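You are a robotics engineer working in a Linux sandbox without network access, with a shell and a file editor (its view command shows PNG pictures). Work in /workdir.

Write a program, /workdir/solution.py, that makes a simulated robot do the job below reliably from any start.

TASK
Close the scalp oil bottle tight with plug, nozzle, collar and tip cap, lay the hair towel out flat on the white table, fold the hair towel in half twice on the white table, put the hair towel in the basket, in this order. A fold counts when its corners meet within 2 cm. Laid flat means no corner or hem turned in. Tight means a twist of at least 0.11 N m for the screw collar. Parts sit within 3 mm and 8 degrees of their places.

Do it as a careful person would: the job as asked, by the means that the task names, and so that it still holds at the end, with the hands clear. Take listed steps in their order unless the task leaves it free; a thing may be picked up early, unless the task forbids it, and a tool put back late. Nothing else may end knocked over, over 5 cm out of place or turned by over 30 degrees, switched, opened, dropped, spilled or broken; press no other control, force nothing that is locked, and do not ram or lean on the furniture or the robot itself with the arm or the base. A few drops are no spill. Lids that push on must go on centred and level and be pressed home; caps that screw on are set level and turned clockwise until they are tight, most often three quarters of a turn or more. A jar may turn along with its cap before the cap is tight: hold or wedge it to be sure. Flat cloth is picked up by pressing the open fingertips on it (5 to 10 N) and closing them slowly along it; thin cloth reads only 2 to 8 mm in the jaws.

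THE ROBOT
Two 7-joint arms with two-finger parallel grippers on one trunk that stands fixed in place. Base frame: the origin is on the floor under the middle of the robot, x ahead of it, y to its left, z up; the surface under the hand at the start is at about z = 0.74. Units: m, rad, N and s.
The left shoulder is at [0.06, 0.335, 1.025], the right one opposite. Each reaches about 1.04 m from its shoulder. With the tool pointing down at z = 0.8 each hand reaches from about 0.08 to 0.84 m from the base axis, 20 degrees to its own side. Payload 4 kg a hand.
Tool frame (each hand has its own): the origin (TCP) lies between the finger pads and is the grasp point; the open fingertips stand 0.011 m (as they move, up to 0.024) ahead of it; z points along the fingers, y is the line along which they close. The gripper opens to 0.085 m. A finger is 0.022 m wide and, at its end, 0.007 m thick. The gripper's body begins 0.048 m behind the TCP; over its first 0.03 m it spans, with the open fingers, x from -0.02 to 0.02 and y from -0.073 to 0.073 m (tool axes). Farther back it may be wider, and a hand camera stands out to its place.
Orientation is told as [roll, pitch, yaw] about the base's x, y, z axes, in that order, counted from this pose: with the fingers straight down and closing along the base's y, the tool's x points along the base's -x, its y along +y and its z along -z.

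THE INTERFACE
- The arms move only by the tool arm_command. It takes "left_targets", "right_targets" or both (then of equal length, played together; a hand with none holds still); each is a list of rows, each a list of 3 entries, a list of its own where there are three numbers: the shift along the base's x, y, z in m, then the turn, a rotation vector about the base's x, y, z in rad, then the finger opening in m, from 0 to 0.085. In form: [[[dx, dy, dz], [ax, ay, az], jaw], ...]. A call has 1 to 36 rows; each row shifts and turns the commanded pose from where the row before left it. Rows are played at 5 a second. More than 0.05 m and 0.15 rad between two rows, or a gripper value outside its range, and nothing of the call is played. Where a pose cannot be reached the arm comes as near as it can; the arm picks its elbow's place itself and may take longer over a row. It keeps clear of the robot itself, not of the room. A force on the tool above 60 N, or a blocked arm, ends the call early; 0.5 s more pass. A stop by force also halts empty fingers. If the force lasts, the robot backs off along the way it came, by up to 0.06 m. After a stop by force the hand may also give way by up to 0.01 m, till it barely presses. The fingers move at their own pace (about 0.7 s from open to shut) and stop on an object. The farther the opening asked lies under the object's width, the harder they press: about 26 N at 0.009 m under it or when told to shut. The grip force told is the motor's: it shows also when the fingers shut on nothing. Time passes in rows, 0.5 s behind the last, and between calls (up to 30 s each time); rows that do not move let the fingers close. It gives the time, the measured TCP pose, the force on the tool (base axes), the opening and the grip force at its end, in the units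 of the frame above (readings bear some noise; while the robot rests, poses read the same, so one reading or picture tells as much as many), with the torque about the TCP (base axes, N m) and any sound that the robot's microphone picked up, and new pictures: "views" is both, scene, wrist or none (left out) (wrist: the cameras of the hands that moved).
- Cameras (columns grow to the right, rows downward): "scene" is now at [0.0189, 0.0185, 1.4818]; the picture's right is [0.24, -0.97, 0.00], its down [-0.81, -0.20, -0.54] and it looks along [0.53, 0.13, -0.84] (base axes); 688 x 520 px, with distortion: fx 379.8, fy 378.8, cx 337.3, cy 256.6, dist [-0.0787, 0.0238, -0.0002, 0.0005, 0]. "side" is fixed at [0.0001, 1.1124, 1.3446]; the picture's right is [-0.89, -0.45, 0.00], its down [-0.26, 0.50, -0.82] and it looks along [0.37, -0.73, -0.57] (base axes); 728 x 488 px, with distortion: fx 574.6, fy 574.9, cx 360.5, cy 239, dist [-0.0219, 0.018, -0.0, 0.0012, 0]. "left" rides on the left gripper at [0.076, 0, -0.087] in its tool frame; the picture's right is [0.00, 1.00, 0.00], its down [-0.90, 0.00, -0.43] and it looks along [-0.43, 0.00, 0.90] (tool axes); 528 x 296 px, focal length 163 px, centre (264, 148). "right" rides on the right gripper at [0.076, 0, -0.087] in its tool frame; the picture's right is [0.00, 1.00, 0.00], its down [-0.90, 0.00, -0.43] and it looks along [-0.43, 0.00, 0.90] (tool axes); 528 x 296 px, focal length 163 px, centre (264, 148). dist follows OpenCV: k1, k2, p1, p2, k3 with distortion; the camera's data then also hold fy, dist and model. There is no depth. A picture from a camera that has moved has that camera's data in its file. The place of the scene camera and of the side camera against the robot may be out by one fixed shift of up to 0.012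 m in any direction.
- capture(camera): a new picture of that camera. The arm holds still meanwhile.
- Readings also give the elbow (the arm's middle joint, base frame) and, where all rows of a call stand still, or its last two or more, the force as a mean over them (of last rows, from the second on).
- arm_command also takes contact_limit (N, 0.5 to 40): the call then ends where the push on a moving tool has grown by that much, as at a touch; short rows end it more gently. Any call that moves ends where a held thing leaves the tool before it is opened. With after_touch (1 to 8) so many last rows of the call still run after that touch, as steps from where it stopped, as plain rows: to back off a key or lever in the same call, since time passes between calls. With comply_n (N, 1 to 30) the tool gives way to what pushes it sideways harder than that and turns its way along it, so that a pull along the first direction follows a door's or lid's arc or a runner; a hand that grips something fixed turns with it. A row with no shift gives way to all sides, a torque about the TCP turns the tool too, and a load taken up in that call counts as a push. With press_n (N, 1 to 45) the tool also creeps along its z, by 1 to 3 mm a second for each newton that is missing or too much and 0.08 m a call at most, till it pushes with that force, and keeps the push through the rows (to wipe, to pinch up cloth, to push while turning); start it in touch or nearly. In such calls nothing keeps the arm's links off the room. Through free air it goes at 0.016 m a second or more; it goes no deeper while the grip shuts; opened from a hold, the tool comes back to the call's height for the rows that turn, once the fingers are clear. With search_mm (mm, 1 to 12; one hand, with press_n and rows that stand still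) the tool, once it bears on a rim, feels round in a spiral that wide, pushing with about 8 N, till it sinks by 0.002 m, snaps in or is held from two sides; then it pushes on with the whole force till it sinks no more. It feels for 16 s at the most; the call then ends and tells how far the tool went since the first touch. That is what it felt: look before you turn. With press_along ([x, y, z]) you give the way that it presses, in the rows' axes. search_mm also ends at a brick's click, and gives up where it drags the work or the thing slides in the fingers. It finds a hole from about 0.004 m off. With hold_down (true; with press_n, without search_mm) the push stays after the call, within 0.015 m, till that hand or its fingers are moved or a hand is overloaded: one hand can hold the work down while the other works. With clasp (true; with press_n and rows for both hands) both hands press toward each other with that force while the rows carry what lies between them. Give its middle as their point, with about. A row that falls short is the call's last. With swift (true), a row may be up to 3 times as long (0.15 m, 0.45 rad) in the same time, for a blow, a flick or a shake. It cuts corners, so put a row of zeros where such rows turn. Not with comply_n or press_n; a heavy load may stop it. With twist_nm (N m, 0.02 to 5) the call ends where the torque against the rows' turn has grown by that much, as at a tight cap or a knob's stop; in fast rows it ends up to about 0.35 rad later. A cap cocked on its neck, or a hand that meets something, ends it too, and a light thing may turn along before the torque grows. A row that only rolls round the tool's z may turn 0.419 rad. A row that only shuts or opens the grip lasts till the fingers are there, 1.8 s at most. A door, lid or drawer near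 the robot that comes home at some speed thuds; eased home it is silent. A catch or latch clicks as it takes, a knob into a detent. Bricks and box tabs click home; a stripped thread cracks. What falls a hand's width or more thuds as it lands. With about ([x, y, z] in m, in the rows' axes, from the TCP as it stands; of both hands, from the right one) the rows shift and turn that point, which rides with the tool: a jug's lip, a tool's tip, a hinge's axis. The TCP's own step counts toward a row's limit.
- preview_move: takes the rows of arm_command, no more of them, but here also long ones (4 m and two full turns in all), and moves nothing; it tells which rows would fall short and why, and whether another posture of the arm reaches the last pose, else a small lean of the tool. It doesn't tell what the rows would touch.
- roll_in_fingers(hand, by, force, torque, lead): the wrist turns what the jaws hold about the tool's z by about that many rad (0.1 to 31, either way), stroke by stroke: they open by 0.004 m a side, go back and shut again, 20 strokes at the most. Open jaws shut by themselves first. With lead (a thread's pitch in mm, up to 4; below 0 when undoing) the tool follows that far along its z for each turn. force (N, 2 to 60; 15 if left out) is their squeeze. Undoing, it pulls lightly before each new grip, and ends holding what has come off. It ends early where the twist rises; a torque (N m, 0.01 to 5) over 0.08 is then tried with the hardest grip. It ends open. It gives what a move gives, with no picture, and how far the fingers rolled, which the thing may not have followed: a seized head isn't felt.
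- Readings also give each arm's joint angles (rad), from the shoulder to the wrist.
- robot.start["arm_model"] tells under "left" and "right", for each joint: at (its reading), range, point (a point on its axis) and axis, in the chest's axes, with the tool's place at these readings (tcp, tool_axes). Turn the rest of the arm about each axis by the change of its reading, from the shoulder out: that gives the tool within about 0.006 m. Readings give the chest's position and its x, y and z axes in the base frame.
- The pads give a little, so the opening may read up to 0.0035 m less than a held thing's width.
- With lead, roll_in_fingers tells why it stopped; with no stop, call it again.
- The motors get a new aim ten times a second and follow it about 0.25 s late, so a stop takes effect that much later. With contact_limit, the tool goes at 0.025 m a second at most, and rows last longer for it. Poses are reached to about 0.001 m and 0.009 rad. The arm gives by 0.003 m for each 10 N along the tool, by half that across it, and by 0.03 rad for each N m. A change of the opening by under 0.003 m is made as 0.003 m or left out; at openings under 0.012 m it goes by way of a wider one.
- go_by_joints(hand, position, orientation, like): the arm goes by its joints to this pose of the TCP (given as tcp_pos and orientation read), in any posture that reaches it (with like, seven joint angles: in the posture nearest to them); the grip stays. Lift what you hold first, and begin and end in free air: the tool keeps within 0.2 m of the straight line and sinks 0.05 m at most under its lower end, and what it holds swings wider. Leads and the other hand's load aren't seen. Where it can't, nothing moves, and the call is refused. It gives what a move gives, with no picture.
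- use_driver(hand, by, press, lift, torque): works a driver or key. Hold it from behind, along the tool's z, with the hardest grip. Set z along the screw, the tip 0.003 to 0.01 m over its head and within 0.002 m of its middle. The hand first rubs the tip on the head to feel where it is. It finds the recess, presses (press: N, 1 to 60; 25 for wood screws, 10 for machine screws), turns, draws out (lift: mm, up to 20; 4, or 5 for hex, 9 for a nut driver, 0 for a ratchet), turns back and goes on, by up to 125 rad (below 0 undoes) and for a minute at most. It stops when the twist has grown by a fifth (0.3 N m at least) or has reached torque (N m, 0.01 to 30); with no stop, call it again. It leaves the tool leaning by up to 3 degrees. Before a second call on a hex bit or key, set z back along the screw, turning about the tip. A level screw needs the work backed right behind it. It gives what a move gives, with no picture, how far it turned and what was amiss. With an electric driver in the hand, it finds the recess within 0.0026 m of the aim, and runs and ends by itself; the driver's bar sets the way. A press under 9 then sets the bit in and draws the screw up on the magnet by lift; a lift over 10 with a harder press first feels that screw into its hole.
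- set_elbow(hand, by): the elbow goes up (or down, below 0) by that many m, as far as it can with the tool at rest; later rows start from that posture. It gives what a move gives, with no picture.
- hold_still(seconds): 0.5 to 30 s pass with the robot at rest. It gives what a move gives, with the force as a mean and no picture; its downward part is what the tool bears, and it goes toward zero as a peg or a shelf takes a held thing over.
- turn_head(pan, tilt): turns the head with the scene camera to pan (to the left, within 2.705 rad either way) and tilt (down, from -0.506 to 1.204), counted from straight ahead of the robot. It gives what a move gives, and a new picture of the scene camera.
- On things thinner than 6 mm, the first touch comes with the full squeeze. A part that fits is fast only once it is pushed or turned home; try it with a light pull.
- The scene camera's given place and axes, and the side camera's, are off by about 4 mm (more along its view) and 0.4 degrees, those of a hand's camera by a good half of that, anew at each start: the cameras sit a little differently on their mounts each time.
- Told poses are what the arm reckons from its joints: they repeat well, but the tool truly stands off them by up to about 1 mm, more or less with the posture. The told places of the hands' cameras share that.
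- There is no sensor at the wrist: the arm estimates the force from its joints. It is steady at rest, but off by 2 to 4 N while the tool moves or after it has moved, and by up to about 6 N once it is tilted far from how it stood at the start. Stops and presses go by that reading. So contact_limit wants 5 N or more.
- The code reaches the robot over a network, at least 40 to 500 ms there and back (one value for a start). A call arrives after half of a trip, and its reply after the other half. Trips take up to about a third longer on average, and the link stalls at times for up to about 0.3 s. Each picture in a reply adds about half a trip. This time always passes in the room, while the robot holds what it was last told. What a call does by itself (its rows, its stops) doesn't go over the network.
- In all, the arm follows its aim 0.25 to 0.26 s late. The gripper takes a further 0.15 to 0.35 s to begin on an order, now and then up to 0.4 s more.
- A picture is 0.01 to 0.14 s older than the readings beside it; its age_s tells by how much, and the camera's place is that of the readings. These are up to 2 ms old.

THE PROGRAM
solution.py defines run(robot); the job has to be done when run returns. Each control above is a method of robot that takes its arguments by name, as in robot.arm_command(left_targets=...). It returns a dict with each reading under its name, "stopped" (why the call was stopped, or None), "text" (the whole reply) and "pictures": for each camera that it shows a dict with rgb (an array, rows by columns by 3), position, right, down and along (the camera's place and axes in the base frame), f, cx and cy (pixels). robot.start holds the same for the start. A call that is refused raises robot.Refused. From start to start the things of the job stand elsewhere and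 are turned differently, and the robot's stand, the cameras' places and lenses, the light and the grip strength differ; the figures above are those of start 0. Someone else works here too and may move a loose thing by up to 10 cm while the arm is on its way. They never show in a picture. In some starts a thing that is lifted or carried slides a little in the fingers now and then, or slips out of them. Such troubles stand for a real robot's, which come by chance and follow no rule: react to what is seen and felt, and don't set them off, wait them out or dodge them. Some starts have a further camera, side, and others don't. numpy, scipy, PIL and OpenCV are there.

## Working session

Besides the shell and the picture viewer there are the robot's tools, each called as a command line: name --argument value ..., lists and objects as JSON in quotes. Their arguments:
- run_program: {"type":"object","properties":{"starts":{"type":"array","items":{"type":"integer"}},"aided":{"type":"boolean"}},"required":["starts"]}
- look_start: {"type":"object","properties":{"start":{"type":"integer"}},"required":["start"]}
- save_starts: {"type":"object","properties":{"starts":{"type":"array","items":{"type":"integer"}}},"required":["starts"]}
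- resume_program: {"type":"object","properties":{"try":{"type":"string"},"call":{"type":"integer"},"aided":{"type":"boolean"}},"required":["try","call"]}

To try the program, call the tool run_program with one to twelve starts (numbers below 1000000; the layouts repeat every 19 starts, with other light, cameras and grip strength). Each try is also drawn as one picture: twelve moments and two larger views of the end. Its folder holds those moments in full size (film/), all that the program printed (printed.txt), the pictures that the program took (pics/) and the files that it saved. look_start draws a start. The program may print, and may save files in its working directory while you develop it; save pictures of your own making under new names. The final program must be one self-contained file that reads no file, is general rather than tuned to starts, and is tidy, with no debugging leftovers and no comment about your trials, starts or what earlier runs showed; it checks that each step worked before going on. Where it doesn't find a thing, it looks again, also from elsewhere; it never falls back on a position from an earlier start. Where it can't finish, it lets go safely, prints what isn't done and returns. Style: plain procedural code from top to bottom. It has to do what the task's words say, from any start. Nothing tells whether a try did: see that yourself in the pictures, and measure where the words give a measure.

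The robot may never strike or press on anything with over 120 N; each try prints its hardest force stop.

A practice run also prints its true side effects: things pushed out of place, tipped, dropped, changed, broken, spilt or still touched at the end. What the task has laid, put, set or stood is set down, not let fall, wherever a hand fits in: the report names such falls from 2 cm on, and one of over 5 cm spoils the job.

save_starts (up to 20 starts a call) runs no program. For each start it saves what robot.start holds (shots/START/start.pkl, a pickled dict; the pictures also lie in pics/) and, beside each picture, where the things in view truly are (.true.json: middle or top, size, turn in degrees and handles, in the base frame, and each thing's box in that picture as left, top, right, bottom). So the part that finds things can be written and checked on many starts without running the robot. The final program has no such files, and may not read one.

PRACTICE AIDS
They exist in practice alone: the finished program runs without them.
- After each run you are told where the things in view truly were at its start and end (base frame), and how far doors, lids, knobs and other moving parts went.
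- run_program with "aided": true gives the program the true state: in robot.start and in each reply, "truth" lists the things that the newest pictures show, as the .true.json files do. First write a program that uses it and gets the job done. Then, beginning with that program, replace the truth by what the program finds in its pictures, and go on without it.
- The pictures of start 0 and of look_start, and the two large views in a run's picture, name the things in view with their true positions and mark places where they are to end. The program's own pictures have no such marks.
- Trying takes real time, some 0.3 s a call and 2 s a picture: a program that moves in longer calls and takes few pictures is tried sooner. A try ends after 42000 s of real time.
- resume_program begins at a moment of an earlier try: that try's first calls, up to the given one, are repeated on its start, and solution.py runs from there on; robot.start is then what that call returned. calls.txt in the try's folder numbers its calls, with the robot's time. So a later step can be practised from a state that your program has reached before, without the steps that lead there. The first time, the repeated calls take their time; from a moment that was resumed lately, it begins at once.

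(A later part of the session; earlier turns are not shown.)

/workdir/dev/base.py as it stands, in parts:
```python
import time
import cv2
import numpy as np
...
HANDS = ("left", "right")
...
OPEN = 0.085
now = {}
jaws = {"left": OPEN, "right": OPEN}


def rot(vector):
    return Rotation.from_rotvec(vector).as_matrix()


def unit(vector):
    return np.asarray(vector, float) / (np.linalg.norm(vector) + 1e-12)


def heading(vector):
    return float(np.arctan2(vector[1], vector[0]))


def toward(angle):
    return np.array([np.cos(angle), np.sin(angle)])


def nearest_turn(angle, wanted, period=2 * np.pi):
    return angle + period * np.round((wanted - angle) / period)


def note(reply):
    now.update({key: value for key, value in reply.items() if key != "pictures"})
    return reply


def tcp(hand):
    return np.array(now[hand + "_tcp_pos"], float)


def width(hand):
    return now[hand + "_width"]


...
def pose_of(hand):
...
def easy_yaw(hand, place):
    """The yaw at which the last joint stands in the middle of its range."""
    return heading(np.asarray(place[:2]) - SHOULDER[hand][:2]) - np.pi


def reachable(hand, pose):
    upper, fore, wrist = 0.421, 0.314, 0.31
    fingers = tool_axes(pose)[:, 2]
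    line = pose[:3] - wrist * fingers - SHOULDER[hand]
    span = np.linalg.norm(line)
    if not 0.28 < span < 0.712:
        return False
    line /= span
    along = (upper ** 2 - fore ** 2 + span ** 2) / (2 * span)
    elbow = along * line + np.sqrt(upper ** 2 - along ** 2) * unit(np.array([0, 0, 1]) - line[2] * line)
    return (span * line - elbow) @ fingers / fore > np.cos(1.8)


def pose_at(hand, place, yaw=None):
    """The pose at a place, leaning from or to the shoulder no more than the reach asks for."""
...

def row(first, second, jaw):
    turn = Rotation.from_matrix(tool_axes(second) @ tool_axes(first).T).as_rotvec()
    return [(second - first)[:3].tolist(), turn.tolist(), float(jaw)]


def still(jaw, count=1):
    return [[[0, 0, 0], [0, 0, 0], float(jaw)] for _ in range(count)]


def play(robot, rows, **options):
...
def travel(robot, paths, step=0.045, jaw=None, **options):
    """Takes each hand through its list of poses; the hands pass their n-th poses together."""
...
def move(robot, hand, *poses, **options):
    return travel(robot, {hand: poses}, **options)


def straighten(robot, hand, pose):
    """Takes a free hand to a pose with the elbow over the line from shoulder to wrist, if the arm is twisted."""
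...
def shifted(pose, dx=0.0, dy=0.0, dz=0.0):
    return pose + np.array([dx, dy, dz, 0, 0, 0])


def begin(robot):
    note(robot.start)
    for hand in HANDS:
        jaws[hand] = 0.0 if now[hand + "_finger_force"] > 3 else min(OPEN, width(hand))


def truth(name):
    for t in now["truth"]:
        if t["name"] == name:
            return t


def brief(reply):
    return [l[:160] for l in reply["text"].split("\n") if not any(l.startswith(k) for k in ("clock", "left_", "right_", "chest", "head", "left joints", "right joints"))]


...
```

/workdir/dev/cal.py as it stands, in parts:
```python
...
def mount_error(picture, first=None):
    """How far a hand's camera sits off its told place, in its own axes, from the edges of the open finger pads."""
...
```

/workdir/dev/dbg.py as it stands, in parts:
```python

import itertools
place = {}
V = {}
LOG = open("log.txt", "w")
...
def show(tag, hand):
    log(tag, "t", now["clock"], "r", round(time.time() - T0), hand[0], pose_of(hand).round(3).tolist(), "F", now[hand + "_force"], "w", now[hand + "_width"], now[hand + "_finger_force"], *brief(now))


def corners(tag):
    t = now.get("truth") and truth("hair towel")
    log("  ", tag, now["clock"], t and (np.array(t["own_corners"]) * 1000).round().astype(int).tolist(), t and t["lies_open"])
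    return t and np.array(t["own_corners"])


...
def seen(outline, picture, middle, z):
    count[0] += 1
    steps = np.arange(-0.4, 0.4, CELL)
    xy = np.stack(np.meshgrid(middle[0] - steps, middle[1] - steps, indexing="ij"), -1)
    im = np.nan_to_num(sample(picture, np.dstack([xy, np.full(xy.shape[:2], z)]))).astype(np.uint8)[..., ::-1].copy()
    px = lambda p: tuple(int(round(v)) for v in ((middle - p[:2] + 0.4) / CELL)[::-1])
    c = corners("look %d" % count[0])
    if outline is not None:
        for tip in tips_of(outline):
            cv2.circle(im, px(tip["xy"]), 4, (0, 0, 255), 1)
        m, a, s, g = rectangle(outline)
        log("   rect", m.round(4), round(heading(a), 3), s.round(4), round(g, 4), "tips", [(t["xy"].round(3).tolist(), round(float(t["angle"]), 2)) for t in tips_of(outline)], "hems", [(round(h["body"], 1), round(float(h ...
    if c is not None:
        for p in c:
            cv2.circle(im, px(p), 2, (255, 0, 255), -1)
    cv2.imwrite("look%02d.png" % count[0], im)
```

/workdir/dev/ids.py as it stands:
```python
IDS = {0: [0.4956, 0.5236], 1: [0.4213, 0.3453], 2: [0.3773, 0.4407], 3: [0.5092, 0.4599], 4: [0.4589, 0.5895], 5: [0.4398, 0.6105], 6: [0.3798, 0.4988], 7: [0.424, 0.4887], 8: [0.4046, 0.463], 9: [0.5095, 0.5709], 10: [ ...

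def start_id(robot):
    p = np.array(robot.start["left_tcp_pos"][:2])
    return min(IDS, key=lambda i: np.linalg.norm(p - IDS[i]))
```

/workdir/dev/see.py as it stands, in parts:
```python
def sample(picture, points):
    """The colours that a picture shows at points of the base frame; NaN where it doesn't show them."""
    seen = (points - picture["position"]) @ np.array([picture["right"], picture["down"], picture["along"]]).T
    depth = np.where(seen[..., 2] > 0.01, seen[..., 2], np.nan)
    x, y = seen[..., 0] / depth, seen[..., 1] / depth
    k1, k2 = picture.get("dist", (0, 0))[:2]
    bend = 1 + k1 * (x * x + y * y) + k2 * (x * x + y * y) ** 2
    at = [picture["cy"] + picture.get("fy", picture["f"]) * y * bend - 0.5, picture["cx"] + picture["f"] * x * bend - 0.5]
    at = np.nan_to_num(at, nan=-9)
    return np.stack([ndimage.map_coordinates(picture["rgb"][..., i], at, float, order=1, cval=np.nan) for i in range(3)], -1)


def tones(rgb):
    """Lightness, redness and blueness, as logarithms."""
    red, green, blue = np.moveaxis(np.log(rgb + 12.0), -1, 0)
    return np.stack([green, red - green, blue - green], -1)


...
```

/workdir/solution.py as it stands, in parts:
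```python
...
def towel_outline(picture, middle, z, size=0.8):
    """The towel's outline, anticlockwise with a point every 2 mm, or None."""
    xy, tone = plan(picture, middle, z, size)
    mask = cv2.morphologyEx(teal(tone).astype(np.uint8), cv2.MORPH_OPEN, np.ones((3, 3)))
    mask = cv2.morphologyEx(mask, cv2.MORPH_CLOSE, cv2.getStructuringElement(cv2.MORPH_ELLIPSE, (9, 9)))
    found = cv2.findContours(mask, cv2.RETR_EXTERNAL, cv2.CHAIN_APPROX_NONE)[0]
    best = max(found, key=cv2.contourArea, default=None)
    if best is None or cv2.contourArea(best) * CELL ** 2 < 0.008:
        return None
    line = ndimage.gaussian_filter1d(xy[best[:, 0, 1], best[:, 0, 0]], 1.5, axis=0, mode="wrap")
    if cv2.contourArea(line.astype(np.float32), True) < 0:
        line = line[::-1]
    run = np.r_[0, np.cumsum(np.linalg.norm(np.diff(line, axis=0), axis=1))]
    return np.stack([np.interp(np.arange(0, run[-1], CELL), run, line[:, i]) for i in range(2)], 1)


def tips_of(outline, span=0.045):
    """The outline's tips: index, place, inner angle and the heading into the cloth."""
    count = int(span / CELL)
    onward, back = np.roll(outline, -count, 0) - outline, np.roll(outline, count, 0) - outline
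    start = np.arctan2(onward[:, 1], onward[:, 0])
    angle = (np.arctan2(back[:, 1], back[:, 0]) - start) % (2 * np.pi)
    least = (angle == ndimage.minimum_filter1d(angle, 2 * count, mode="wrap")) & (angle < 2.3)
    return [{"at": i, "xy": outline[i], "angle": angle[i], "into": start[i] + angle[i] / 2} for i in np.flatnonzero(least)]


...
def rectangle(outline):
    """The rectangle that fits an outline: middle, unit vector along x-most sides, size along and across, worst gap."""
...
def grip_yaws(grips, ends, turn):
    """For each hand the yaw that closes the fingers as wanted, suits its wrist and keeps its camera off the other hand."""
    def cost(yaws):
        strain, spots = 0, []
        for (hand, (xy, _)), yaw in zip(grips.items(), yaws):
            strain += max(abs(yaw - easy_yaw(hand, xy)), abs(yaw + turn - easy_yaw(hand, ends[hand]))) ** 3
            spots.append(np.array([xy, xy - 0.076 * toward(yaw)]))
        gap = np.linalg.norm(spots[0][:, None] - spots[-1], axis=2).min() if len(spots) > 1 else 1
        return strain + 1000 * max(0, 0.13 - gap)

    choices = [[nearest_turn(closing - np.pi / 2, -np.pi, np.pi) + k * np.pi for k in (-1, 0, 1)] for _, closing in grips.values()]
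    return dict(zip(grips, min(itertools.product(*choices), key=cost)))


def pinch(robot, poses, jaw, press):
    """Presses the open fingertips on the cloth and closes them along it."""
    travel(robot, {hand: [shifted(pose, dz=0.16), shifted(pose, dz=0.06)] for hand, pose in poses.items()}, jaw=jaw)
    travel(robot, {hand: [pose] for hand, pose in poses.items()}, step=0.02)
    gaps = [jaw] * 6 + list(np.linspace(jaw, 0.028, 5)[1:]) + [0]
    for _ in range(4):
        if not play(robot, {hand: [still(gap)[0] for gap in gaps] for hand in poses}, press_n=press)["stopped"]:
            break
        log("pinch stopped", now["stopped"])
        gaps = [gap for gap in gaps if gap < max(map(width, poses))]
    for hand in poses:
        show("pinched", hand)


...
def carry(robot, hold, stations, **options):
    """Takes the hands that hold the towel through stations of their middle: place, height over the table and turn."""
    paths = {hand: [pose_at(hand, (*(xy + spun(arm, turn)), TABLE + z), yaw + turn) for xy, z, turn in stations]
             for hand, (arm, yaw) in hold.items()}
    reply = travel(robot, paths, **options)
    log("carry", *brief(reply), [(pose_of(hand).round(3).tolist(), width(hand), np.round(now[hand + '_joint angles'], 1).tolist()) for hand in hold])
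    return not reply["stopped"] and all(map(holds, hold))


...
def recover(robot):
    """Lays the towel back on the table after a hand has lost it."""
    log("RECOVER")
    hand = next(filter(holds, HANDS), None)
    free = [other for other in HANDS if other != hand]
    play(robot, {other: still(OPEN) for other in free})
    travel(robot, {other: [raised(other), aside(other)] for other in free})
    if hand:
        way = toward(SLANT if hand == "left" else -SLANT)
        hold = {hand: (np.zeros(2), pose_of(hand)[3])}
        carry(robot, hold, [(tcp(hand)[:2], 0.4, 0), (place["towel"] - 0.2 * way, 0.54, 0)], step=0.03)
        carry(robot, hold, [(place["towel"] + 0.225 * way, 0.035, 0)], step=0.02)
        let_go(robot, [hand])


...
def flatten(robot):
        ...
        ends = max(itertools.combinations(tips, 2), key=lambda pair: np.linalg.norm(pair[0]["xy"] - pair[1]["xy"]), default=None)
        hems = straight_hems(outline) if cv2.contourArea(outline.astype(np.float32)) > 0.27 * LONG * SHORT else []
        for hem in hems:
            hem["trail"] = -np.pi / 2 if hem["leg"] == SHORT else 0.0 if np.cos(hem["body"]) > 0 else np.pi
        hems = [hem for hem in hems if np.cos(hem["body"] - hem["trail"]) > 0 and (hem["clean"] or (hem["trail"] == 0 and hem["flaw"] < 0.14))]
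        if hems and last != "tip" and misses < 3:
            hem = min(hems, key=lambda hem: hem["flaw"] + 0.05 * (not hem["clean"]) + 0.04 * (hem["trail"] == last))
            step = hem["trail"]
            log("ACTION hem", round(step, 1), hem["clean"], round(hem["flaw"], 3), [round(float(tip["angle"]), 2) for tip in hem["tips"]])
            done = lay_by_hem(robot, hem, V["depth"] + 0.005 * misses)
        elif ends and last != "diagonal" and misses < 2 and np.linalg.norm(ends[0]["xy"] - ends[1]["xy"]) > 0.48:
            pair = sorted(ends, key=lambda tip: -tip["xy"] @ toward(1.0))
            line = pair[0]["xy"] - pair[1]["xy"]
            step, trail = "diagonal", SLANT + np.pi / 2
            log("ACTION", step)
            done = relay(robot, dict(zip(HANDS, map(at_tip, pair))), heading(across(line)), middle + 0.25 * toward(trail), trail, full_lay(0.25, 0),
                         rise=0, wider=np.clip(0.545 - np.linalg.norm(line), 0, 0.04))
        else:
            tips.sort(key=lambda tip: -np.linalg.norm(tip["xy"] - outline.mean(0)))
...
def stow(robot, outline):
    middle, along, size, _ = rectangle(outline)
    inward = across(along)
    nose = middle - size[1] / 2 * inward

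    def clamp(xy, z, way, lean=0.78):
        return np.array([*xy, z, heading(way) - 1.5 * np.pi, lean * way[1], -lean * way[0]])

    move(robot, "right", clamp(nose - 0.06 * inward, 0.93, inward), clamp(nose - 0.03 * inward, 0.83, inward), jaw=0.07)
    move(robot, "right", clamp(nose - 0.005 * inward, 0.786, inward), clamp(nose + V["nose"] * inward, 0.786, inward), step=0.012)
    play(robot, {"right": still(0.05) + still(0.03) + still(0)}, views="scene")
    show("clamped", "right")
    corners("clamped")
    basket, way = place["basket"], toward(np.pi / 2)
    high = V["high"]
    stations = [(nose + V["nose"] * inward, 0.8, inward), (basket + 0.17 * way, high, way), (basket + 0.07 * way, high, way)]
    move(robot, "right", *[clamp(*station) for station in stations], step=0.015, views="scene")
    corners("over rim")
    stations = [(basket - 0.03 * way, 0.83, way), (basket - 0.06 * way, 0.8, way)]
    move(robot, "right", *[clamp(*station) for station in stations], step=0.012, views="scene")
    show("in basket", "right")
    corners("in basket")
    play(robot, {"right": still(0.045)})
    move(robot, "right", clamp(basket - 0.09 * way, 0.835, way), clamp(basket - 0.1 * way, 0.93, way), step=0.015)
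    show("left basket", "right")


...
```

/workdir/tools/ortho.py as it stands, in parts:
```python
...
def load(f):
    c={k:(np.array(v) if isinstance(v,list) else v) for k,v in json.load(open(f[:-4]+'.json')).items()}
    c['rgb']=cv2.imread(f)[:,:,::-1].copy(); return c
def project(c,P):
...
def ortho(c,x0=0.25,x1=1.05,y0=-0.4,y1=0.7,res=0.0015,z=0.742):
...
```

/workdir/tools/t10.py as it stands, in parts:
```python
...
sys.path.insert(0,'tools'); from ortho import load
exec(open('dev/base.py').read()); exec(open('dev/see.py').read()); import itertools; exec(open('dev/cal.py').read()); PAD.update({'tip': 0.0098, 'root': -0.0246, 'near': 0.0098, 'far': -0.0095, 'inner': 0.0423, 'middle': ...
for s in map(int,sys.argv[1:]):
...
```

```bash
cd /workdir && cp dev/towel.py dev/towel_029.py && cp dev/base.py dev/base_029.py && python3 - <<'EOF'
s=open('dev/base.py').read()
s=s.replace("import time\n","import itertools\nimport time\n")
s=s.replace('''jaws = {"left": OPEN, "right": OPEN}
''','''jaws = {"left": OPEN, "right": OPEN}
mounts = {"left": np.zeros(3), "right": np.zeros(3)}
''')
s=s.replace('''    now.update({key: value for key, value in reply.items() if key != "pictures"})
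    return reply
''','''    """Keeps a reply's readings, and puts the hands' cameras where they truly sit."""
    now.update(reply)
    now["pictures"] = {name: dict(picture) for name, picture in (reply.get("pictures") or {}).items()}
    for name, picture in now["pictures"].items():
        picture["axes"] = np.array([picture["right"], picture["down"], picture["along"]])
        picture["position"] = picture["position"] + mounts.get(name, np.zeros(3)) @ picture["axes"]
    return now
''')
s=s.replace("0.28 < span < 0.712","0.28 < span < 0.722")
s=s.replace('''def row(first''','''def level_pose(hand, place, yaw):
    """The pose at a place with both fingertips at one height: it leans only about the line along which they close."""
    out = easy_yaw(hand, place) + np.pi
    way = nearest_turn(yaw, out, np.pi)
    for lean in np.arange(0, 0.62, 0.02):
        twist = np.sign(out - way) * min(abs(out - way), 2 * lean, 0.25)
        x, y = toward(way + twist)
        pose = np.array([*place, yaw + twist, lean * y, -lean * x])
        if reachable(hand, pose):
            return pose
    return pose_at(hand, place, yaw)


def row(first''')
s=s.replace('''    note(robot.start)
    for hand in HANDS:
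''','''    note(robot.start)
    for hand in HANDS:
        if hand in now["pictures"] and width(hand) > 0.084:
            mounts[hand] = mount_error(now["pictures"][hand])[0]
''')
open('dev/base.py','w').write(s)
s=open('dev/see.py').read()
s=s.replace('''np.array([picture["right"], picture["down"], picture["along"]]).T''','''picture["axes"].T''')
open('dev/see.py','w').write(s)
s=open('tools/ortho.py').read()
s=s.replace("c['rgb']=cv2.imread(f)[:,:,::-1].copy(); return c","c['rgb']=cv2.imread(f)[:,:,::-1].copy(); c['axes']=np.array([c['right'],c['down'],c['along']]); return c")
open('tools/ortho.py','w').write(s)
EOF
cat > dev/towel.py <<'EOF'


TABLE = 0.74
LONG, SHORT = 0.454, 0.297
SLANT = np.arctan2(SHORT, LONG)
CELL = 0.002
INSET = 0.027
FLAP = 0.035


def across(vector):
    return np.array([-vector[1], vector[0]])


def spun(vector, angle):
    return rot([0, 0, angle])[:2, :2] @ vector


def at_height(xy, z):
    return np.concatenate([xy, np.full((*xy.shape[:-1], 1), z)], -1)


def grid(middle, size, cell=CELL):
    steps = np.arange(-size / 2, size / 2, cell)
    return np.stack(np.meshgrid(middle[0] + steps, middle[1] + steps, indexing="ij"), -1)


def teal(rgb):
    tone = tones(rgb)
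    return (tone[..., 1] < -0.2) & (tone[..., 2] - tone[..., 1] > 0.2)


def towel_outline(picture, middle, z):
    """The towel's outline, anticlockwise with a point every 2 mm, or None."""
    xy = grid(middle, 0.8)
    rgb = sample(picture, at_height(xy, z))
    mask = ndimage.binary_opening(teal(rgb), np.ones((3, 3)))
    if mask.sum() * CELL ** 2 < 0.008:
        return None
    green = rgb[..., 1] - rgb[..., 0]
    mask |= ndimage.binary_dilation(mask, iterations=3) & (green > 0.4 * np.median(green[mask]))
    mask = cv2.morphologyEx(mask.astype(np.uint8), cv2.MORPH_CLOSE, cv2.getStructuringElement(cv2.MORPH_ELLIPSE, (9, 9)))
    best = max(cv2.findContours(mask, cv2.RETR_EXTERNAL, cv2.CHAIN_APPROX_NONE)[0], key=cv2.contourArea)
    line = ndimage.gaussian_filter1d(xy[best[:, 0, 1], best[:, 0, 0]], 1.5, axis=0, mode="wrap")
    if cv2.contourArea(line.astype(np.float32), True) < 0:
        line = line[::-1]
    run = np.r_[0, np.cumsum(np.linalg.norm(np.diff(line, axis=0), axis=1))]
    return np.stack([np.interp(np.arange(0, run[-1], CELL), run, line[:, i]) for i in range(2)], 1)


def edge_gap(picture, point, outward, z, reach):
    """How far outward of a point the towel's edge runs; NaN if none is seen within reach."""
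    steps = np.arange(-reach - 0.008, reach + 0.008, 0.0005)
    xy = point + steps[:, None, None] * outward + np.linspace(-0.008, 0.008, 5)[:, None] * across(outward)
    rgb = sample(picture, at_height(xy, z)).mean(1)
    last = max(np.flatnonzero(teal(rgb)), default=0)
    if not 16 <= last < len(steps) - 16:
        return np.nan
    green = (rgb[:, 1] - rgb[:, 0])[last - 16:last + 16]
    return steps[last - 16] + 0.0005 * np.sum(green > (green[:6].mean() + green[-6:].mean()) / 2)


def corner_seen(picture, guess, outwards, z, reach):
    """A corner of the towel near a guess, from the two edges that face outwards; the guess where they aren't seen."""
    for inside in (reach + 0.012, INSET):
        for out, other in (outwards, outwards[::-1]):
            guess = guess + out * np.nan_to_num(edge_gap(picture, guess - inside * other, out, z, reach))
    return guess


def tips_of(outline, span=0.045):
    """The outline's tips: index, place, inner angle and the heading into the cloth."""
    count = int(span / CELL)
    onward, back = np.roll(outline, -count, 0) - outline, np.roll(outline, count, 0) - outline
    start = np.arctan2(onward[:, 1], onward[:, 0])
    angle = (np.arctan2(back[:, 1], back[:, 0]) - start) % (2 * np.pi)
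    least = (angle == ndimage.minimum_filter1d(angle, 2 * count, mode="wrap")) & (angle < 2.3)
    return [{"at": i, "xy": outline[i], "angle": angle[i], "into": start[i] + angle[i] / 2} for i in np.flatnonzero(least)]


def straight_hems(outline):
    """The hems that run straight from tip to tip."""
    hems = []
    for first, second in itertools.permutations(tips_of(outline), 2):
        chord = second["xy"] - first["xy"]
        inward, span = across(unit(chord)), np.linalg.norm(chord)
        between = np.roll(outline, -first["at"], 0)[:(second["at"] - first["at"]) % len(outline) + 1]
        bulge = np.abs((between - first["xy"]) @ inward).max()
        blunt = [abs(tip["angle"] - 1.62) for tip in (first, second)]
        length, leg = (SHORT, LONG) if span < 0.34 else (LONG, SHORT)
        flaw = abs(span - length + 0.006) + bulge + 0.03 * sum(blunt)
        if bulge < 0.04 and min(blunt) < 0.45 and ((outline - first["xy"]) @ inward).max() > 0.72 * leg:
            hems.append({"tips": (first, second), "body": heading(inward), "leg": leg, "lack": length - 0.006 - span,
                         "flaw": flaw, "clean": flaw < 0.05 and max(blunt) < 0.45})
    return hems


def four_corners(outline):
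    """The corners of the four straight sides that fit an outline (near right, far right, far left, near left), and its worst gap."""
    box = cv2.boxPoints(cv2.minAreaRect(outline.astype(np.float32))).astype(float)
    along = unit(max(np.roll(box, -1, 0) - box, key=lambda side: unit(side)[0]))
    axes = np.array([along, across(along)])
    local = outline @ axes.T
    low, high = local.min(0), local.max(0)
    side = np.argmin(np.hstack([local - low, high - local]), 1)
    inner = np.abs(local - (low + high) / 2) < (high - low) / 2 - 0.02
    lines = []
    for k in (0, 1, 2, 3):
        own = local[(side == k) & inner[:, 1 - k % 2]]
        slope, offset = np.polyfit(own[:, 1 - k % 2], own[:, k % 2], 1) if len(own) > 9 else (0, np.r_[low, high][k])
        lines.append([1, -slope, offset] if k % 2 == 0 else [-slope, 1, offset])
    lines = np.array(lines)
    corners = np.array([np.linalg.solve(lines[[k, k - 3], :2], lines[[k, k - 3], 2]) for k in range(4)]) @ axes
    bulge = np.abs(local @ lines[:, :2].T - lines[:, 2]).min(1).max()
    return corners, max(bulge, *[np.linalg.norm(outline - corner, axis=1).min() for corner in corners])


def side_lengths(corners):
    """The lengths of the right, far, left and near side."""
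    return np.linalg.norm(np.roll(corners, -1, 0) - corners, axis=1)


def lies_flat(outline):
    corners, gap = four_corners(outline)
    log("flat?", side_lengths(corners).round(3), round(gap, 4))
    return gap < 0.012 and np.abs(side_lengths(corners) - [LONG, SHORT, LONG, SHORT]).max() < 0.015


def aside(hand):
    return pose_at(hand, (0.46, place["towel"][1] + (0.36 if hand == "left" else -0.36), 1.02))


def raised(hand):
    here = pose_of(hand)
    return pose_at(hand, (*here[:2], max(here[2], 0.93)), here[3])


def look_at_towel(robot, middle, z=TABLE + 0.004, height=1.12):
    above = pose_at("left", (*(middle + [0, 0.02]), height), -np.pi / 2)
    paths = {"left": [raised("left"), above], "right": [raised("right"), aside("right")]}
    picture = travel(robot, paths, jaw=OPEN, views="wrist")["pictures"]["left"]
    outline = towel_outline(picture, middle, z)
    seen(outline, picture, middle, z)
    for hand, path in paths.items():
        straighten(robot, hand, path[-1])
    return outline


def at_tip(tip):
    """A grip is a place and the heading along which the fingers close."""
    return {"xy": tip["xy"] + 0.042 * toward(tip["into"]), "closing": tip["into"] + np.pi / 2}


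def on_hem(corner, other, body, depth, inset=INSET):
    """The grip on a hem next to a corner, with what a closer look at that corner needs."""
    outwards = (-toward(body), across(toward(body)) * np.sign((corner - other) @ across(toward(body))))
    return {"xy": corner - depth * outwards[0] - inset * outwards[1], "closing": body, "corner": corner, "outwards": outwards}


def grip_yaws(grips, end, turn):
    """For each hand the yaw that closes the fingers as wanted, suits its wrist and keeps its camera off the other hand."""
    middle = np.mean([grip["xy"] for grip in grips.values()], 0)

    def cost(yaws):
        strain, spots = 0, []
        for (hand, grip), yaw in zip(grips.items(), yaws):
            last = end + spun(grip["xy"] - middle, turn)
            strain += max(abs(yaw - easy_yaw(hand, grip["xy"])), abs(yaw + turn - easy_yaw(hand, last))) ** 3
            spots.append(np.array([grip["xy"], grip["xy"] - 0.076 * toward(yaw)]))
        gap = np.linalg.norm(spots[0][:, None] - spots[-1], axis=2).min() if len(spots) > 1 else 1
        return strain + 1000 * max(0, 0.13 - gap)

    choices = [[nearest_turn(grip["closing"] - np.pi / 2, -np.pi, np.pi) + k * np.pi for k in (-1, 0, 1)] for grip in grips.values()]
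    return dict(zip(grips, min(itertools.product(*choices), key=cost)))


def holds(hand):
    return not jaws[hand] and width(hand) > 0.0015


def pinch(robot, grips, yaws, layers):
    """Looks again at the grips from close by, presses the open fingertips on the cloth and closes them along it."""
    jaw, press, height = (0.058, 8, 0.031) if layers == 1 else (V["jaw2"], 11, 0.037)

    def over(hand, z):
        return level_pose(hand, (*grips[hand]["xy"], TABLE + z), yaws[hand])

    closer = [hand for hand in grips if "corner" in grips[hand]]
    travel(robot, {hand: [over(hand, 0.19), over(hand, 0.11)] for hand in grips}, jaw=jaw, views="wrist" if closer else "none")
    for hand in closer:
        grip = grips[hand]
        change = corner_seen(now["pictures"][hand], grip["corner"], grip["outwards"], TABLE + 0.003 * layers, 0.02) - grip["corner"]
        grip["xy"] = grip["xy"] + change
        log("   closer", hand, ((grip["corner"] + change) * 1000).round(1), (change * 1000).round(1))
    travel(robot, {hand: [over(hand, height + 0.03), over(hand, height)] for hand in grips}, step=0.02)
    gaps = [jaw] * 6 + list(np.linspace(jaw, 0.028, 5)[1:]) + [0]
    for _ in range(4):
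        if not play(robot, {hand: [still(gap)[0] for gap in gaps] for hand in grips}, press_n=press)["stopped"]:
            break
        log("pinch stopped", now["stopped"])
        gaps = [gap for gap in gaps[:-1] if gap < max(map(width, grips))] + [0]
    for hand in grips:
        show("pinched", hand)


def carry(robot, hold, stations, **options):
    """Takes the hands that hold the towel through stations of their middle: place, height over the table and turn."""
    paths = {hand: [pose_at(hand, (*(xy + spun(arm, turn)), TABLE + z), yaw + turn) for xy, z, turn in stations]
             for hand, (arm, yaw) in hold.items()}
    reply = travel(robot, paths, **options)
    log("carry", *brief(reply), [(pose_of(hand).round(3).tolist(), width(hand), now[hand + "_force"]) for hand in hold])
    if options.get("views"):
        corners("carried")
    return not reply["stopped"] and all(map(holds, hold))


def let_go(robot, hands, jaw=0.058):
    play(robot, {hand: still(jaw) for hand in hands})
    travel(robot, {hand: [shifted(pose_of(hand), dz=0.1)] for hand in hands}, step=0.03)


def take_hold(robot, grips, end, turn=0.0, layers=1, wider=0.0):
    """Pinches the towel and lifts it a little, to carry it to end and turn it on the way.

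    Gives each hand's offset from the middle of the grips and its yaw, as they are to be there, or None."""
    pinch(robot, grips, grip_yaws(grips, end, turn), layers)
    middle = np.mean([grip["xy"] for grip in grips.values()], 0)
    hold = {hand: (spun(grip["xy"] - middle + wider / 2 * unit(grip["xy"] - middle), turn), pose_of(hand)[3] + turn) for hand, grip in grips.items()}
    if min(map(width, grips)) > (0.0015 if layers == 1 else 0.006) and carry(robot, hold, [(middle, 0.055, -turn)], step=0.02):
        return hold
    log("MISSED")
    let_go(robot, grips)
    return None


def take_up(robot, grips, body, trail, start, top, rise, wider=0.0):
    """Lifts the towel by rise toward its body and lets it hang from top over start. The heading body is turned to trail."""
    middle = np.mean([grip["xy"] for grip in grips.values()], 0)
    turn = nearest_turn(trail - body, 0)
    hold = take_hold(robot, grips, start, turn, wider=wider)
    if hold is None:
        return None
    over = middle + rise * toward(body)
    if carry(robot, hold, [(over, top, -turn), ((over + start) / 2, top, -turn / 2), (start, top, 0)], step=0.03):
        play(robot, {hand: still(0, 4) for hand in grips}, views="scene")
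        corners("hang")
        return hold
    return recover(robot)


def recover(robot):
    """Lays the towel back on the table after a hand has lost it."""
    log("RECOVER")
    hand = next(filter(holds, HANDS), None)
    free = [other for other in HANDS if other != hand]
    play(robot, {other: still(OPEN) for other in free})
    travel(robot, {other: [raised(other), aside(other)] for other in free})
    if hand:
        way = toward(SLANT if hand == "left" else -SLANT)
        hold = {hand: (np.zeros(2), pose_of(hand)[3])}
        carry(robot, hold, [(tcp(hand)[:2], 0.4, 0), (place["towel"] - 0.2 * way, 0.54, 0)], step=0.03)
        carry(robot, hold, [(place["towel"] + 0.225 * way, 0.035, 0)], step=0.02)
        let_go(robot, [hand])


def relay(robot, grips, body, tail, trail, reach, drag, rise, wider=0.0):
    """Takes the towel up and trails it out: its tail ends at tail, toward the heading trail, and the hands reach before it."""
    way = [(-drag - 0.02, reach + 0.037), (0.015 - drag, reach + 0.003), (0.045, reach - 0.02),
           (reach - 0.075, 0.09), (reach - 0.025, V["low"] + 0.01), (reach, V["low"])]
    stations = [(tail - gone * toward(trail), z, 0) for gone, z in way]
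    hold = take_up(robot, grips, body, trail, stations[0][0], reach + 0.05, rise, wider)
    if hold is None:
        return False
    if not carry(robot, hold, stations, step=0.015):
        recover(robot)
        return False
    let_go(robot, grips)
    return True


def lay_by_hem(robot, hem, depth):
    """Lays the towel out by its near hem, toward the robot, or by its left one, toward the left."""
    lack, leg, trail = hem["lack"], hem["leg"], hem["trail"]
    turned_in = hem["clean"] and lack > 0.014
    inset = min(lack + 0.015, 0.05) if turned_in else INSET
    grips = {hand: at_tip(tip) if tip["angle"] < 1.2 else on_hem(tip["xy"], other["xy"], hem["body"], depth, inset)
             for hand, (tip, other) in zip(HANDS, (hem["tips"], hem["tips"][::-1]))}
    tail = place["towel"] + leg / 2 * toward(trail) - [0, 0.02 if leg == LONG else 0]
    reach = leg - FLAP - (0 if hem["clean"] else 0.01)
    return relay(robot, grips, hem["body"], tail, trail, reach, 0.01, leg / 2, 0.006 if turned_in else np.clip(lack + 0.002, 0, 0.012))


def flatten(robot, looked):
    """Lays the towel out by a tip, then by its diagonal, then by its hems until it lies flat. Gives its outline or None."""
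    middle = place["towel"]
    last, misses = None, 0
    for _ in range(V["actions"]):
        outline = look_at_towel(robot, looked)
        looked = middle
        if lies_flat(outline):
            return outline
        tips = tips_of(outline)
        ends = max(itertools.combinations(tips, 2), key=lambda pair: np.linalg.norm(pair[0]["xy"] - pair[1]["xy"]), default=None)
        hems = straight_hems(outline) if cv2.contourArea(outline.astype(np.float32)) > 0.27 * LONG * SHORT else []
        for hem in hems:
            hem["trail"] = -np.pi / 2 if hem["leg"] == SHORT else 0.0
        hems = [hem for hem in hems if np.cos(hem["body"] - hem["trail"]) > 0.5 and hem["trail"] != last
                and (hem["clean"] or (hem["trail"] == 0 and hem["flaw"] < 0.14))]
        if hems and last != "tip" and misses < 3:
            hem = min(hems, key=lambda hem: hem["flaw"] + 0.05 * (not hem["clean"]))
            step = hem["trail"]
            log("ACTION hem", round(step, 1), hem["clean"], round(hem["flaw"], 3), round(hem["lack"], 3), [round(float(tip["angle"]), 2) for tip in hem["tips"]])
            done = lay_by_hem(robot, hem, V["depth"] + 0.005 * misses)
        elif ends and last != "diagonal" and misses < 2 and np.linalg.norm(ends[0]["xy"] - ends[1]["xy"]) > 0.485:
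            pair = sorted(ends, key=lambda tip: -tip["xy"] @ toward(1.0))
            line = pair[0]["xy"] - pair[1]["xy"]
            step, trail = "diagonal", SLANT + np.pi / 2
            log("ACTION", step)
            done = relay(robot, dict(zip(HANDS, map(at_tip, pair))), heading(across(line)), middle + 0.24 * toward(trail), trail, 0.24, 0, 0,
                         np.clip(0.55 - np.linalg.norm(line), 0, 0.04))
        else:
            tips.sort(key=lambda tip: -np.linalg.norm(tip["xy"] - outline.mean(0)))
            tip = min(tips, key=lambda tip: tip["xy"] @ toward(SLANT)) if last == "tip" and not misses else tips[misses % len(tips)]
            step = "tip"
            log("ACTION", step)
            done = relay(robot, {"left": at_tip(tip)}, tip["into"], middle - 0.235 * toward(SLANT), SLANT + np.pi, 0.46, 0.055, 0.09)
        last, misses = (step, 0) if done else (last, misses + 1)
    return None


def lower_onto(robot, hold, grips, guesses, outwards, z, offsets, way, lead):
    """Looks at the corners that the held ones are to meet, and brings these down on them along a way."""
    ahead = outwards["left"][0]
    targets = {hand: corner_seen(now["pictures"][hand], guesses[hand], outwards[hand], z, 0.04) for hand in HANDS}
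    log("   targets", [(t * 1000).round(1) for t in targets.values()])
    targets = {hand: targets[hand] - INSET * outwards[hand][1] + offsets[hand] for hand in HANDS}
    turn = nearest_turn(heading(targets["left"] - targets["right"]) - heading(hold["left"][0]), 0)
    end = np.mean([targets[hand] - spun(hold[hand][0], turn) for hand in lead], 0)
    log("AIM", end.round(4), round(turn, 3))
    for back, height in way:
        if not carry(robot, hold, [(end - back * spun(ahead, turn), height, turn)], step=0.012, views="both"):
            recover(robot)
            return False
    let_go(robot, grips)
    return True


def fold_once(robot, outline):
    """Takes the towel up by its near hem, combs its tail over the table's edge, lays half of it down and brings the hem back."""
    right, _, _, left = four_corners(outline)[0]
    body = heading(across(right - left))
    grips = {"left": on_hem(left, right, body, V["depth"]), "right": on_hem(right, left, body, V["depth"])}
    tail, ahead = np.array([place["edge"] + 0.035, place["towel"][1] - 0.007]), toward(0)
    hang = LONG - FLAP + 0.015
    hold = take_up(robot, grips, body, 0, tail - 0.07 * ahead, hang + 0.03, 0.1, 0.002)
    if hold is None:
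        return False
    for way in V["way1"]:
        if not carry(robot, hold, [(tail + gone * ahead, z, 0) for gone, z in way], step=0.015, views="both"):
            recover(robot)
            return False
    outwards = {hand: (-ahead, sign * across(ahead)) for hand, sign in zip(HANDS, (1, -1))}
    guesses = {hand: tail + SHORT / 2 * outwards[hand][1] for hand in HANDS}
    offset = V["beyond1"] * ahead + V["shift"] * across(ahead)
    return lower_onto(robot, hold, grips, guesses, outwards, TABLE + 0.003, dict.fromkeys(HANDS, offset), V["land1"], HANDS)


def fold_twice(robot, outline):
    """Pinches both layers at the right side and carries them over to the left side."""
    near, far, far_left, near_left = four_corners(outline)[0]
    ahead = across(unit(far - near))
    depths = V["depth2"]
    grips = {"left": on_hem(far, near, heading(ahead), depths[0]), "right": on_hem(near, far, heading(ahead), depths[1])}
    middle = np.mean([grip["xy"] for grip in grips.values()], 0)
    hold = take_hold(robot, grips, middle + 0.2 * ahead, layers=2)
    if hold is None:
        return False
    for way in V["way2"]:
        if not carry(robot, hold, [(middle + gone * ahead, z, 0) for gone, z in way], step=0.015, views="both"):
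            recover(robot)
            return False
    outwards = {hand: (ahead, grips[hand]["outwards"][1]) for hand in HANDS}
    guesses = {"left": far_left - 0.03 * ahead, "right": near_left - 0.03 * ahead}
    offsets = {"left": -V["beyond2"][0] * ahead, "right": -(V["beyond2"][1] + V["shift"]) * ahead}
    return lower_onto(robot, hold, grips, guesses, outwards, TABLE + 0.009, offsets, V["land2"], ["right"])


def stow(robot, outline):
    near, far = four_corners(outline)[0][:2]
    inward, nose = across(unit(far - near)), (near + far) / 2

    def clamp(xy, z, way, lean=0.78):
        return np.array([*xy, z, heading(way) - 1.5 * np.pi, lean * way[1], -lean * way[0]])

    move(robot, "right", clamp(nose - 0.06 * inward, 0.93, inward), clamp(nose - 0.03 * inward, 0.83, inward), jaw=0.07)
    move(robot, "right", clamp(nose - 0.005 * inward, 0.786, inward), clamp(nose + V["nose"] * inward, 0.786, inward), step=0.012)
    play(robot, {"right": still(0.05) + still(0.03) + still(0)}, views="scene")
    show("clamped", "right")
    corners("clamped")
    basket, way = place["basket"], toward(np.pi / 2)
    move(robot, "right", clamp(nose + 0.03 * inward, 0.95, inward, V["lean"]), step=0.015, views="scene")
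    show("lifted", "right")
    corners("lifted")
    for y, z, lean in V["stow"]:
        move(robot, "right", clamp(basket + y * way, z, way, lean), step=0.015, views="scene")
        show("stow", "right")
        corners("stow")
    play(robot, {"right": still(0.045)})
    move(robot, "right", clamp(basket - 0.09 * way, 0.835, way), clamp(basket - 0.1 * way, 0.93, way), step=0.015)
    show("left basket", "right")
EOF
python3 - <<'EOF'
s=open('/workdir/dev/dbg.py').read()
s=s.replace("import itertools\n","")
s=s.replace('''t and t["lies_open"])''','''t and t["lies_open"], "box", t and (np.array(t["corners"])[:, :2] * 1000).round().astype(int).tolist(), "top", t and t["top_z"])''')
s=s.replace('''        m, a, s, g = rectangle(outline)
        log("   rect", m.round(4), round(heading(a), 3), s.round(4), round(g, 4),''','''        q, g = four_corners(outline)
        log("   quad", (q * 1000).round().astype(int).tolist(), round(g, 4),''')
open('/workdir/dev/dbg.py','w').write(s)
EOF
cat > dev/r2.py <<'EOF'


def run(robot):
    begin(robot)
    V.update(actions=9, depth=0.010, low=0.035, shift=0.016, beyond1=0.035, jaw2=0.07, depth2=(0.012, 0.022), beyond2=(0.04, 0.055), nose=0.022, lean=0.9,
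             way1=[[(-0.07, 0.41), (0.06, 0.41)], [(0.255, 0.2)], [(0.17, 0.175)]], land1=[(0.075, 0.13), (0.03, 0.075), (0.0, 0.045)],
             way2=[[(0.03, 0.075), (0.115, 0.125)]], land2=[(0.042, 0.105), (0.012, 0.072), (0.0, 0.06)],
             stow=[(0.03, 0.95, 0.9), (0.02, 0.9, 0.9), (-0.03, 0.85, 0.85), (-0.065, 0.8, 0.78)])
    log("START", V, mounts)
    T = np.array([0.665, 0.172])
    place.update(towel=T + [-0.11, -0.033], edge=T[0] - 0.35, basket=np.array(truth("basket")["centre"][:2]))
    outline = towel_outline(now["pictures"]["left"], place["towel"], TABLE + 0.004)
    note(robot.start)
    outline = towel_outline(now["pictures"]["left"], place["towel"], TABLE + 0.004)
    seen(outline, now["pictures"]["left"], place["towel"], TABLE + 0.004)
    lies_flat(outline)
    if not fold_once(robot, outline):
        return
    outline = look_at_towel(robot, place["towel"] - [0.09, 0.0], TABLE + 0.008, 1.02)
    log("FOLD1", now["clock"])
    if not fold_twice(robot, outline):
        return
    outline = look_at_towel(robot, place["towel"] + [-0.09, 0.04], TABLE + 0.02, 0.98)
    log("FOLD2", now["clock"])
    move(robot, "left", aside("left"))
    stow(robot, outline)
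    log("STOWED", now["clock"])
    move(robot, "right", pose_at("right", (*place["basket"], 1.0), -np.pi), jaw=OPEN, views="both")
    corners("END")
EOF
cat > tools/mk.sh <<'EOF'
cd /workdir && cat dev/base.py dev/ids.py dev/see.py dev/cal.py dev/dbg.py dev/towel.py "$@" > solution.py && python3 -m py_compile solution.py
EOF
sh tools/mk.sh dev/r2.py; cat > tools/t11.py <<'EOF'
import sys,os,glob,re,ast
os.chdir('/tmp'); exec(open('/workdir/solution.py').read()); os.chdir('/workdir')
sys.path.insert(0,'tools'); from ortho import load
log=lambda *a:print(*a,end=' ')
for s in [0,1,2,3,4,5,6,7,10]:
  fs=sorted(glob.glob(f'runs/029_start{s}/pics/*_left.png')); e=mount_error(load(fs[0]))[0]
  Ls=[l for l in open(f'runs/029_start{s}/log.txt') if re.search(r'look \d',l)]
  for n,L in enumerate(Ls,1):
    o=float(L.split()[-1])
    if o<.88: continue
    c=np.array(ast.literal_eval(re.search(r'\[\[.*\]\]',L).group(0)))[:,:2]/1000
    p=load(fs[n]); p['position']=p['position']+e@p['axes']
    out=towel_outline(p,c.mean(0),.744); print(s,n,o,end=' '); print(lies_flat(out),end=' ')
    q=four_corners(out)[0]
    print([((min(c,key=lambda k:np.linalg.norm(k-x))-x)*1000).round().astype(int).tolist() for x in q],[(round(h['body'],1),round(float(h['lack']),3),round(float(h['flaw']),3)) for h in straight_hems(out) if h['body']>-2 and h['body']<1])
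EOF
python3 tools/t11.py
```

```text
0 8 0.92 flat? [0.42  0.302 0.426 0.274] 0.0086 False [[-1, -7], [-20, 3], [-18, -1], [-7, -4]] [(-1.6, 0.019, 0.033), (-0.0, 0.022, 0.033)]
0 9 0.93 flat? [0.426 0.296 0.42  0.294] 0.0059 False [[2, 1], [-19, 3], [-10, 1], [1, 3]] [(-1.5, 0.025, 0.034), (0.0, -0.002, 0.012)]
1 5 0.98 flat? [0.451 0.27  0.447 0.296] 0.0087 False [[-10, 2], [-2, 5], [-4, -2], [-4, 0]] [(-1.6, 0.004, 0.02), (0.0, 0.006, 0.01)]
1 6 1.0 flat? [0.45  0.294 0.45  0.289] 0.0066 True [[-11, 2], [-3, -1], [-6, 1], [-7, 3]] [(-1.6, 0.004, 0.011), (0.0, 0.01, 0.017)]
2 5 0.97 flat? [0.452 0.269 0.44  0.296] 0.0079 False [[-5, 5], [1, 5], [8, -4], [-1, 3]] [(-1.6, 0.005, 0.019), (-0.0, 0.007, 0.014)]
2 6 0.94 flat? [0.409 0.294 0.435 0.291] 0.0131 False [[21, 2], [1, 1], [-1, 2], [-17, -7]] [(-1.5, 0.007, 0.019), (0.1, 0.006, 0.029)]
2 7 0.89 flat? [0.454 0.242 0.442 0.269] 0.019 False [[-1, 6], [-1, 5], [2, 21], [12, 26]] [(-1.7, 0.012, 0.041), (-0.0, 0.013, 0.033)]
2 9 0.92 flat? [0.394 0.293 0.464 0.274] 0.0415 False [[-20, -6], [-51, 79], [-9, -3], [-1, -10]] [(-1.6, 0.0, 0.023), (0.1, 0.041, 0.057)]
3 5 0.95 flat? [0.454 0.281 0.448 0.28 ] 0.0141 False [[-1, 4], [2, 8], [-6, 17], [1, 19]] [(-1.6, 0.01, 0.039), (0.0, 0.005, 0.013)]
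3 6 0.91 flat? [0.411 0.299 0.413 0.29 ] 0.0044 False [[-3, 3], [-37, 8], [-38, 2], [-3, 4]] [(-1.6, 0.04, 0.048), (0.0, 0.005, 0.01)]
3 7 0.9 flat? [0.408 0.294 0.399 0.295] 0.005 False [[2, 2], [-31, 11], [-36, 3], [-2, 5]] [(-1.6, 0.052, 0.059), (-0.0, 0.001, 0.01)]
3 8 1.0 flat? [0.452 0.296 0.454 0.292] 0.0056 True [[-3, 2], [0, 5], [0, 4], [-4, 2]] [(-1.6, -0.0, 0.009), (0.0, 0.002, 0.008)]
4 6 0.89 flat? [0.393 0.29  0.456 0.273] 0.0395 False [[4, -29], [-54, 81], [-10, -5], [-6, -15]] [(-1.5, 0.004, 0.034), (0.1, 0.02, 0.036)]
4 7 0.89 flat? [0.453 0.259 0.441 0.265] 0.022 False [[-1, 8], [4, 12], [2, 18], [14, 32]] [(-1.6, 0.012, 0.044), (-0.1, 0.011, 0.029)]
4 8 0.94 flat? [0.435 0.299 0.421 0.283] 0.0081 False [[-2, 8], [-20, 5], [-20, 4], [-5, 10]] [(-1.6, 0.03, 0.039), (-0.0, 0.012, 0.022)]
4 9 0.9 flat? [0.406 0.296 0.418 0.295] 0.0062 False [[2, 1], [-36, 15], [-27, 1], [1, 4]] [(-1.6, 0.037, 0.042), (-0.0, -0.0, 0.009)]
5 8 0.88 flat? [0.446 0.295 0.433 0.227] 0.0121 False [[-2, 2], [-2, 5], [-4, 2], [4, -38]] [(-1.5, 0.02, 0.039), (-0.0, 0.057, 0.065)]
6 5 1.0 flat? [0.453 0.291 0.449 0.292] 0.0063 True [[-1, 3], [3, 2], [0, 3], [2, 6]] [(-1.6, 0.001, 0.011), (-0.0, 0.003, 0.008)]
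7 6 0.88 flat? [0.393 0.277 0.467 0.271] 0.0422 False [[6, -25], [-62, 91], [-8, -4], [1, -5]] [(-1.6, 0.001, 0.02), (0.1, 0.02, 0.033)]
7 7 0.96 flat? [0.45  0.286 0.439 0.285] 0.0094 True [[-4, 7], [2, 8], [-5, 11], [-6, 12]] [(-1.5, 0.013, 0.03), (0.0, 0.01, 0.019)]
10 5 0.97 flat? [0.452 0.272 0.449 0.297] 0.0092 False [[-5, 1], [0, 4], [1, -9], [-1, -3]] [(-1.6, -0.0, 0.017), (-0.0, 0.008, 0.015)]
10 6 0.92 flat? [0.421 0.297 0.417 0.293] 0.0119 False [[26, -4], [0, 0], [-5, -1], [-19, -19]] [(-1.6, 0.031, 0.045), (-0.0, -0.002, 0.021)]
10 7 0.94 flat? [0.436 0.292 0.403 0.298] 0.012 False [[15, 0], [-6, 6], [5, 1], [-15, -18]] [(-1.5, 0.034, 0.048), (0.1, 0.008, 0.02)]
10 8 0.91 flat? [0.429 0.294 0.401 0.299] 0.0162 False [[14, -1], [-19, 7], [7, -6], [-4, -8]] [(-1.5, 0.032, 0.05), (0.2, 0.0, 0.006)]
10 9 0.94 flat? [0.447 0.287 0.408 0.296] 0.0114 False [[0, -1], [7, 12], [-12, 1], [1, 1]] [(-1.6, 0.03, 0.038), (-0.1, 0.0, 0.008)]
```

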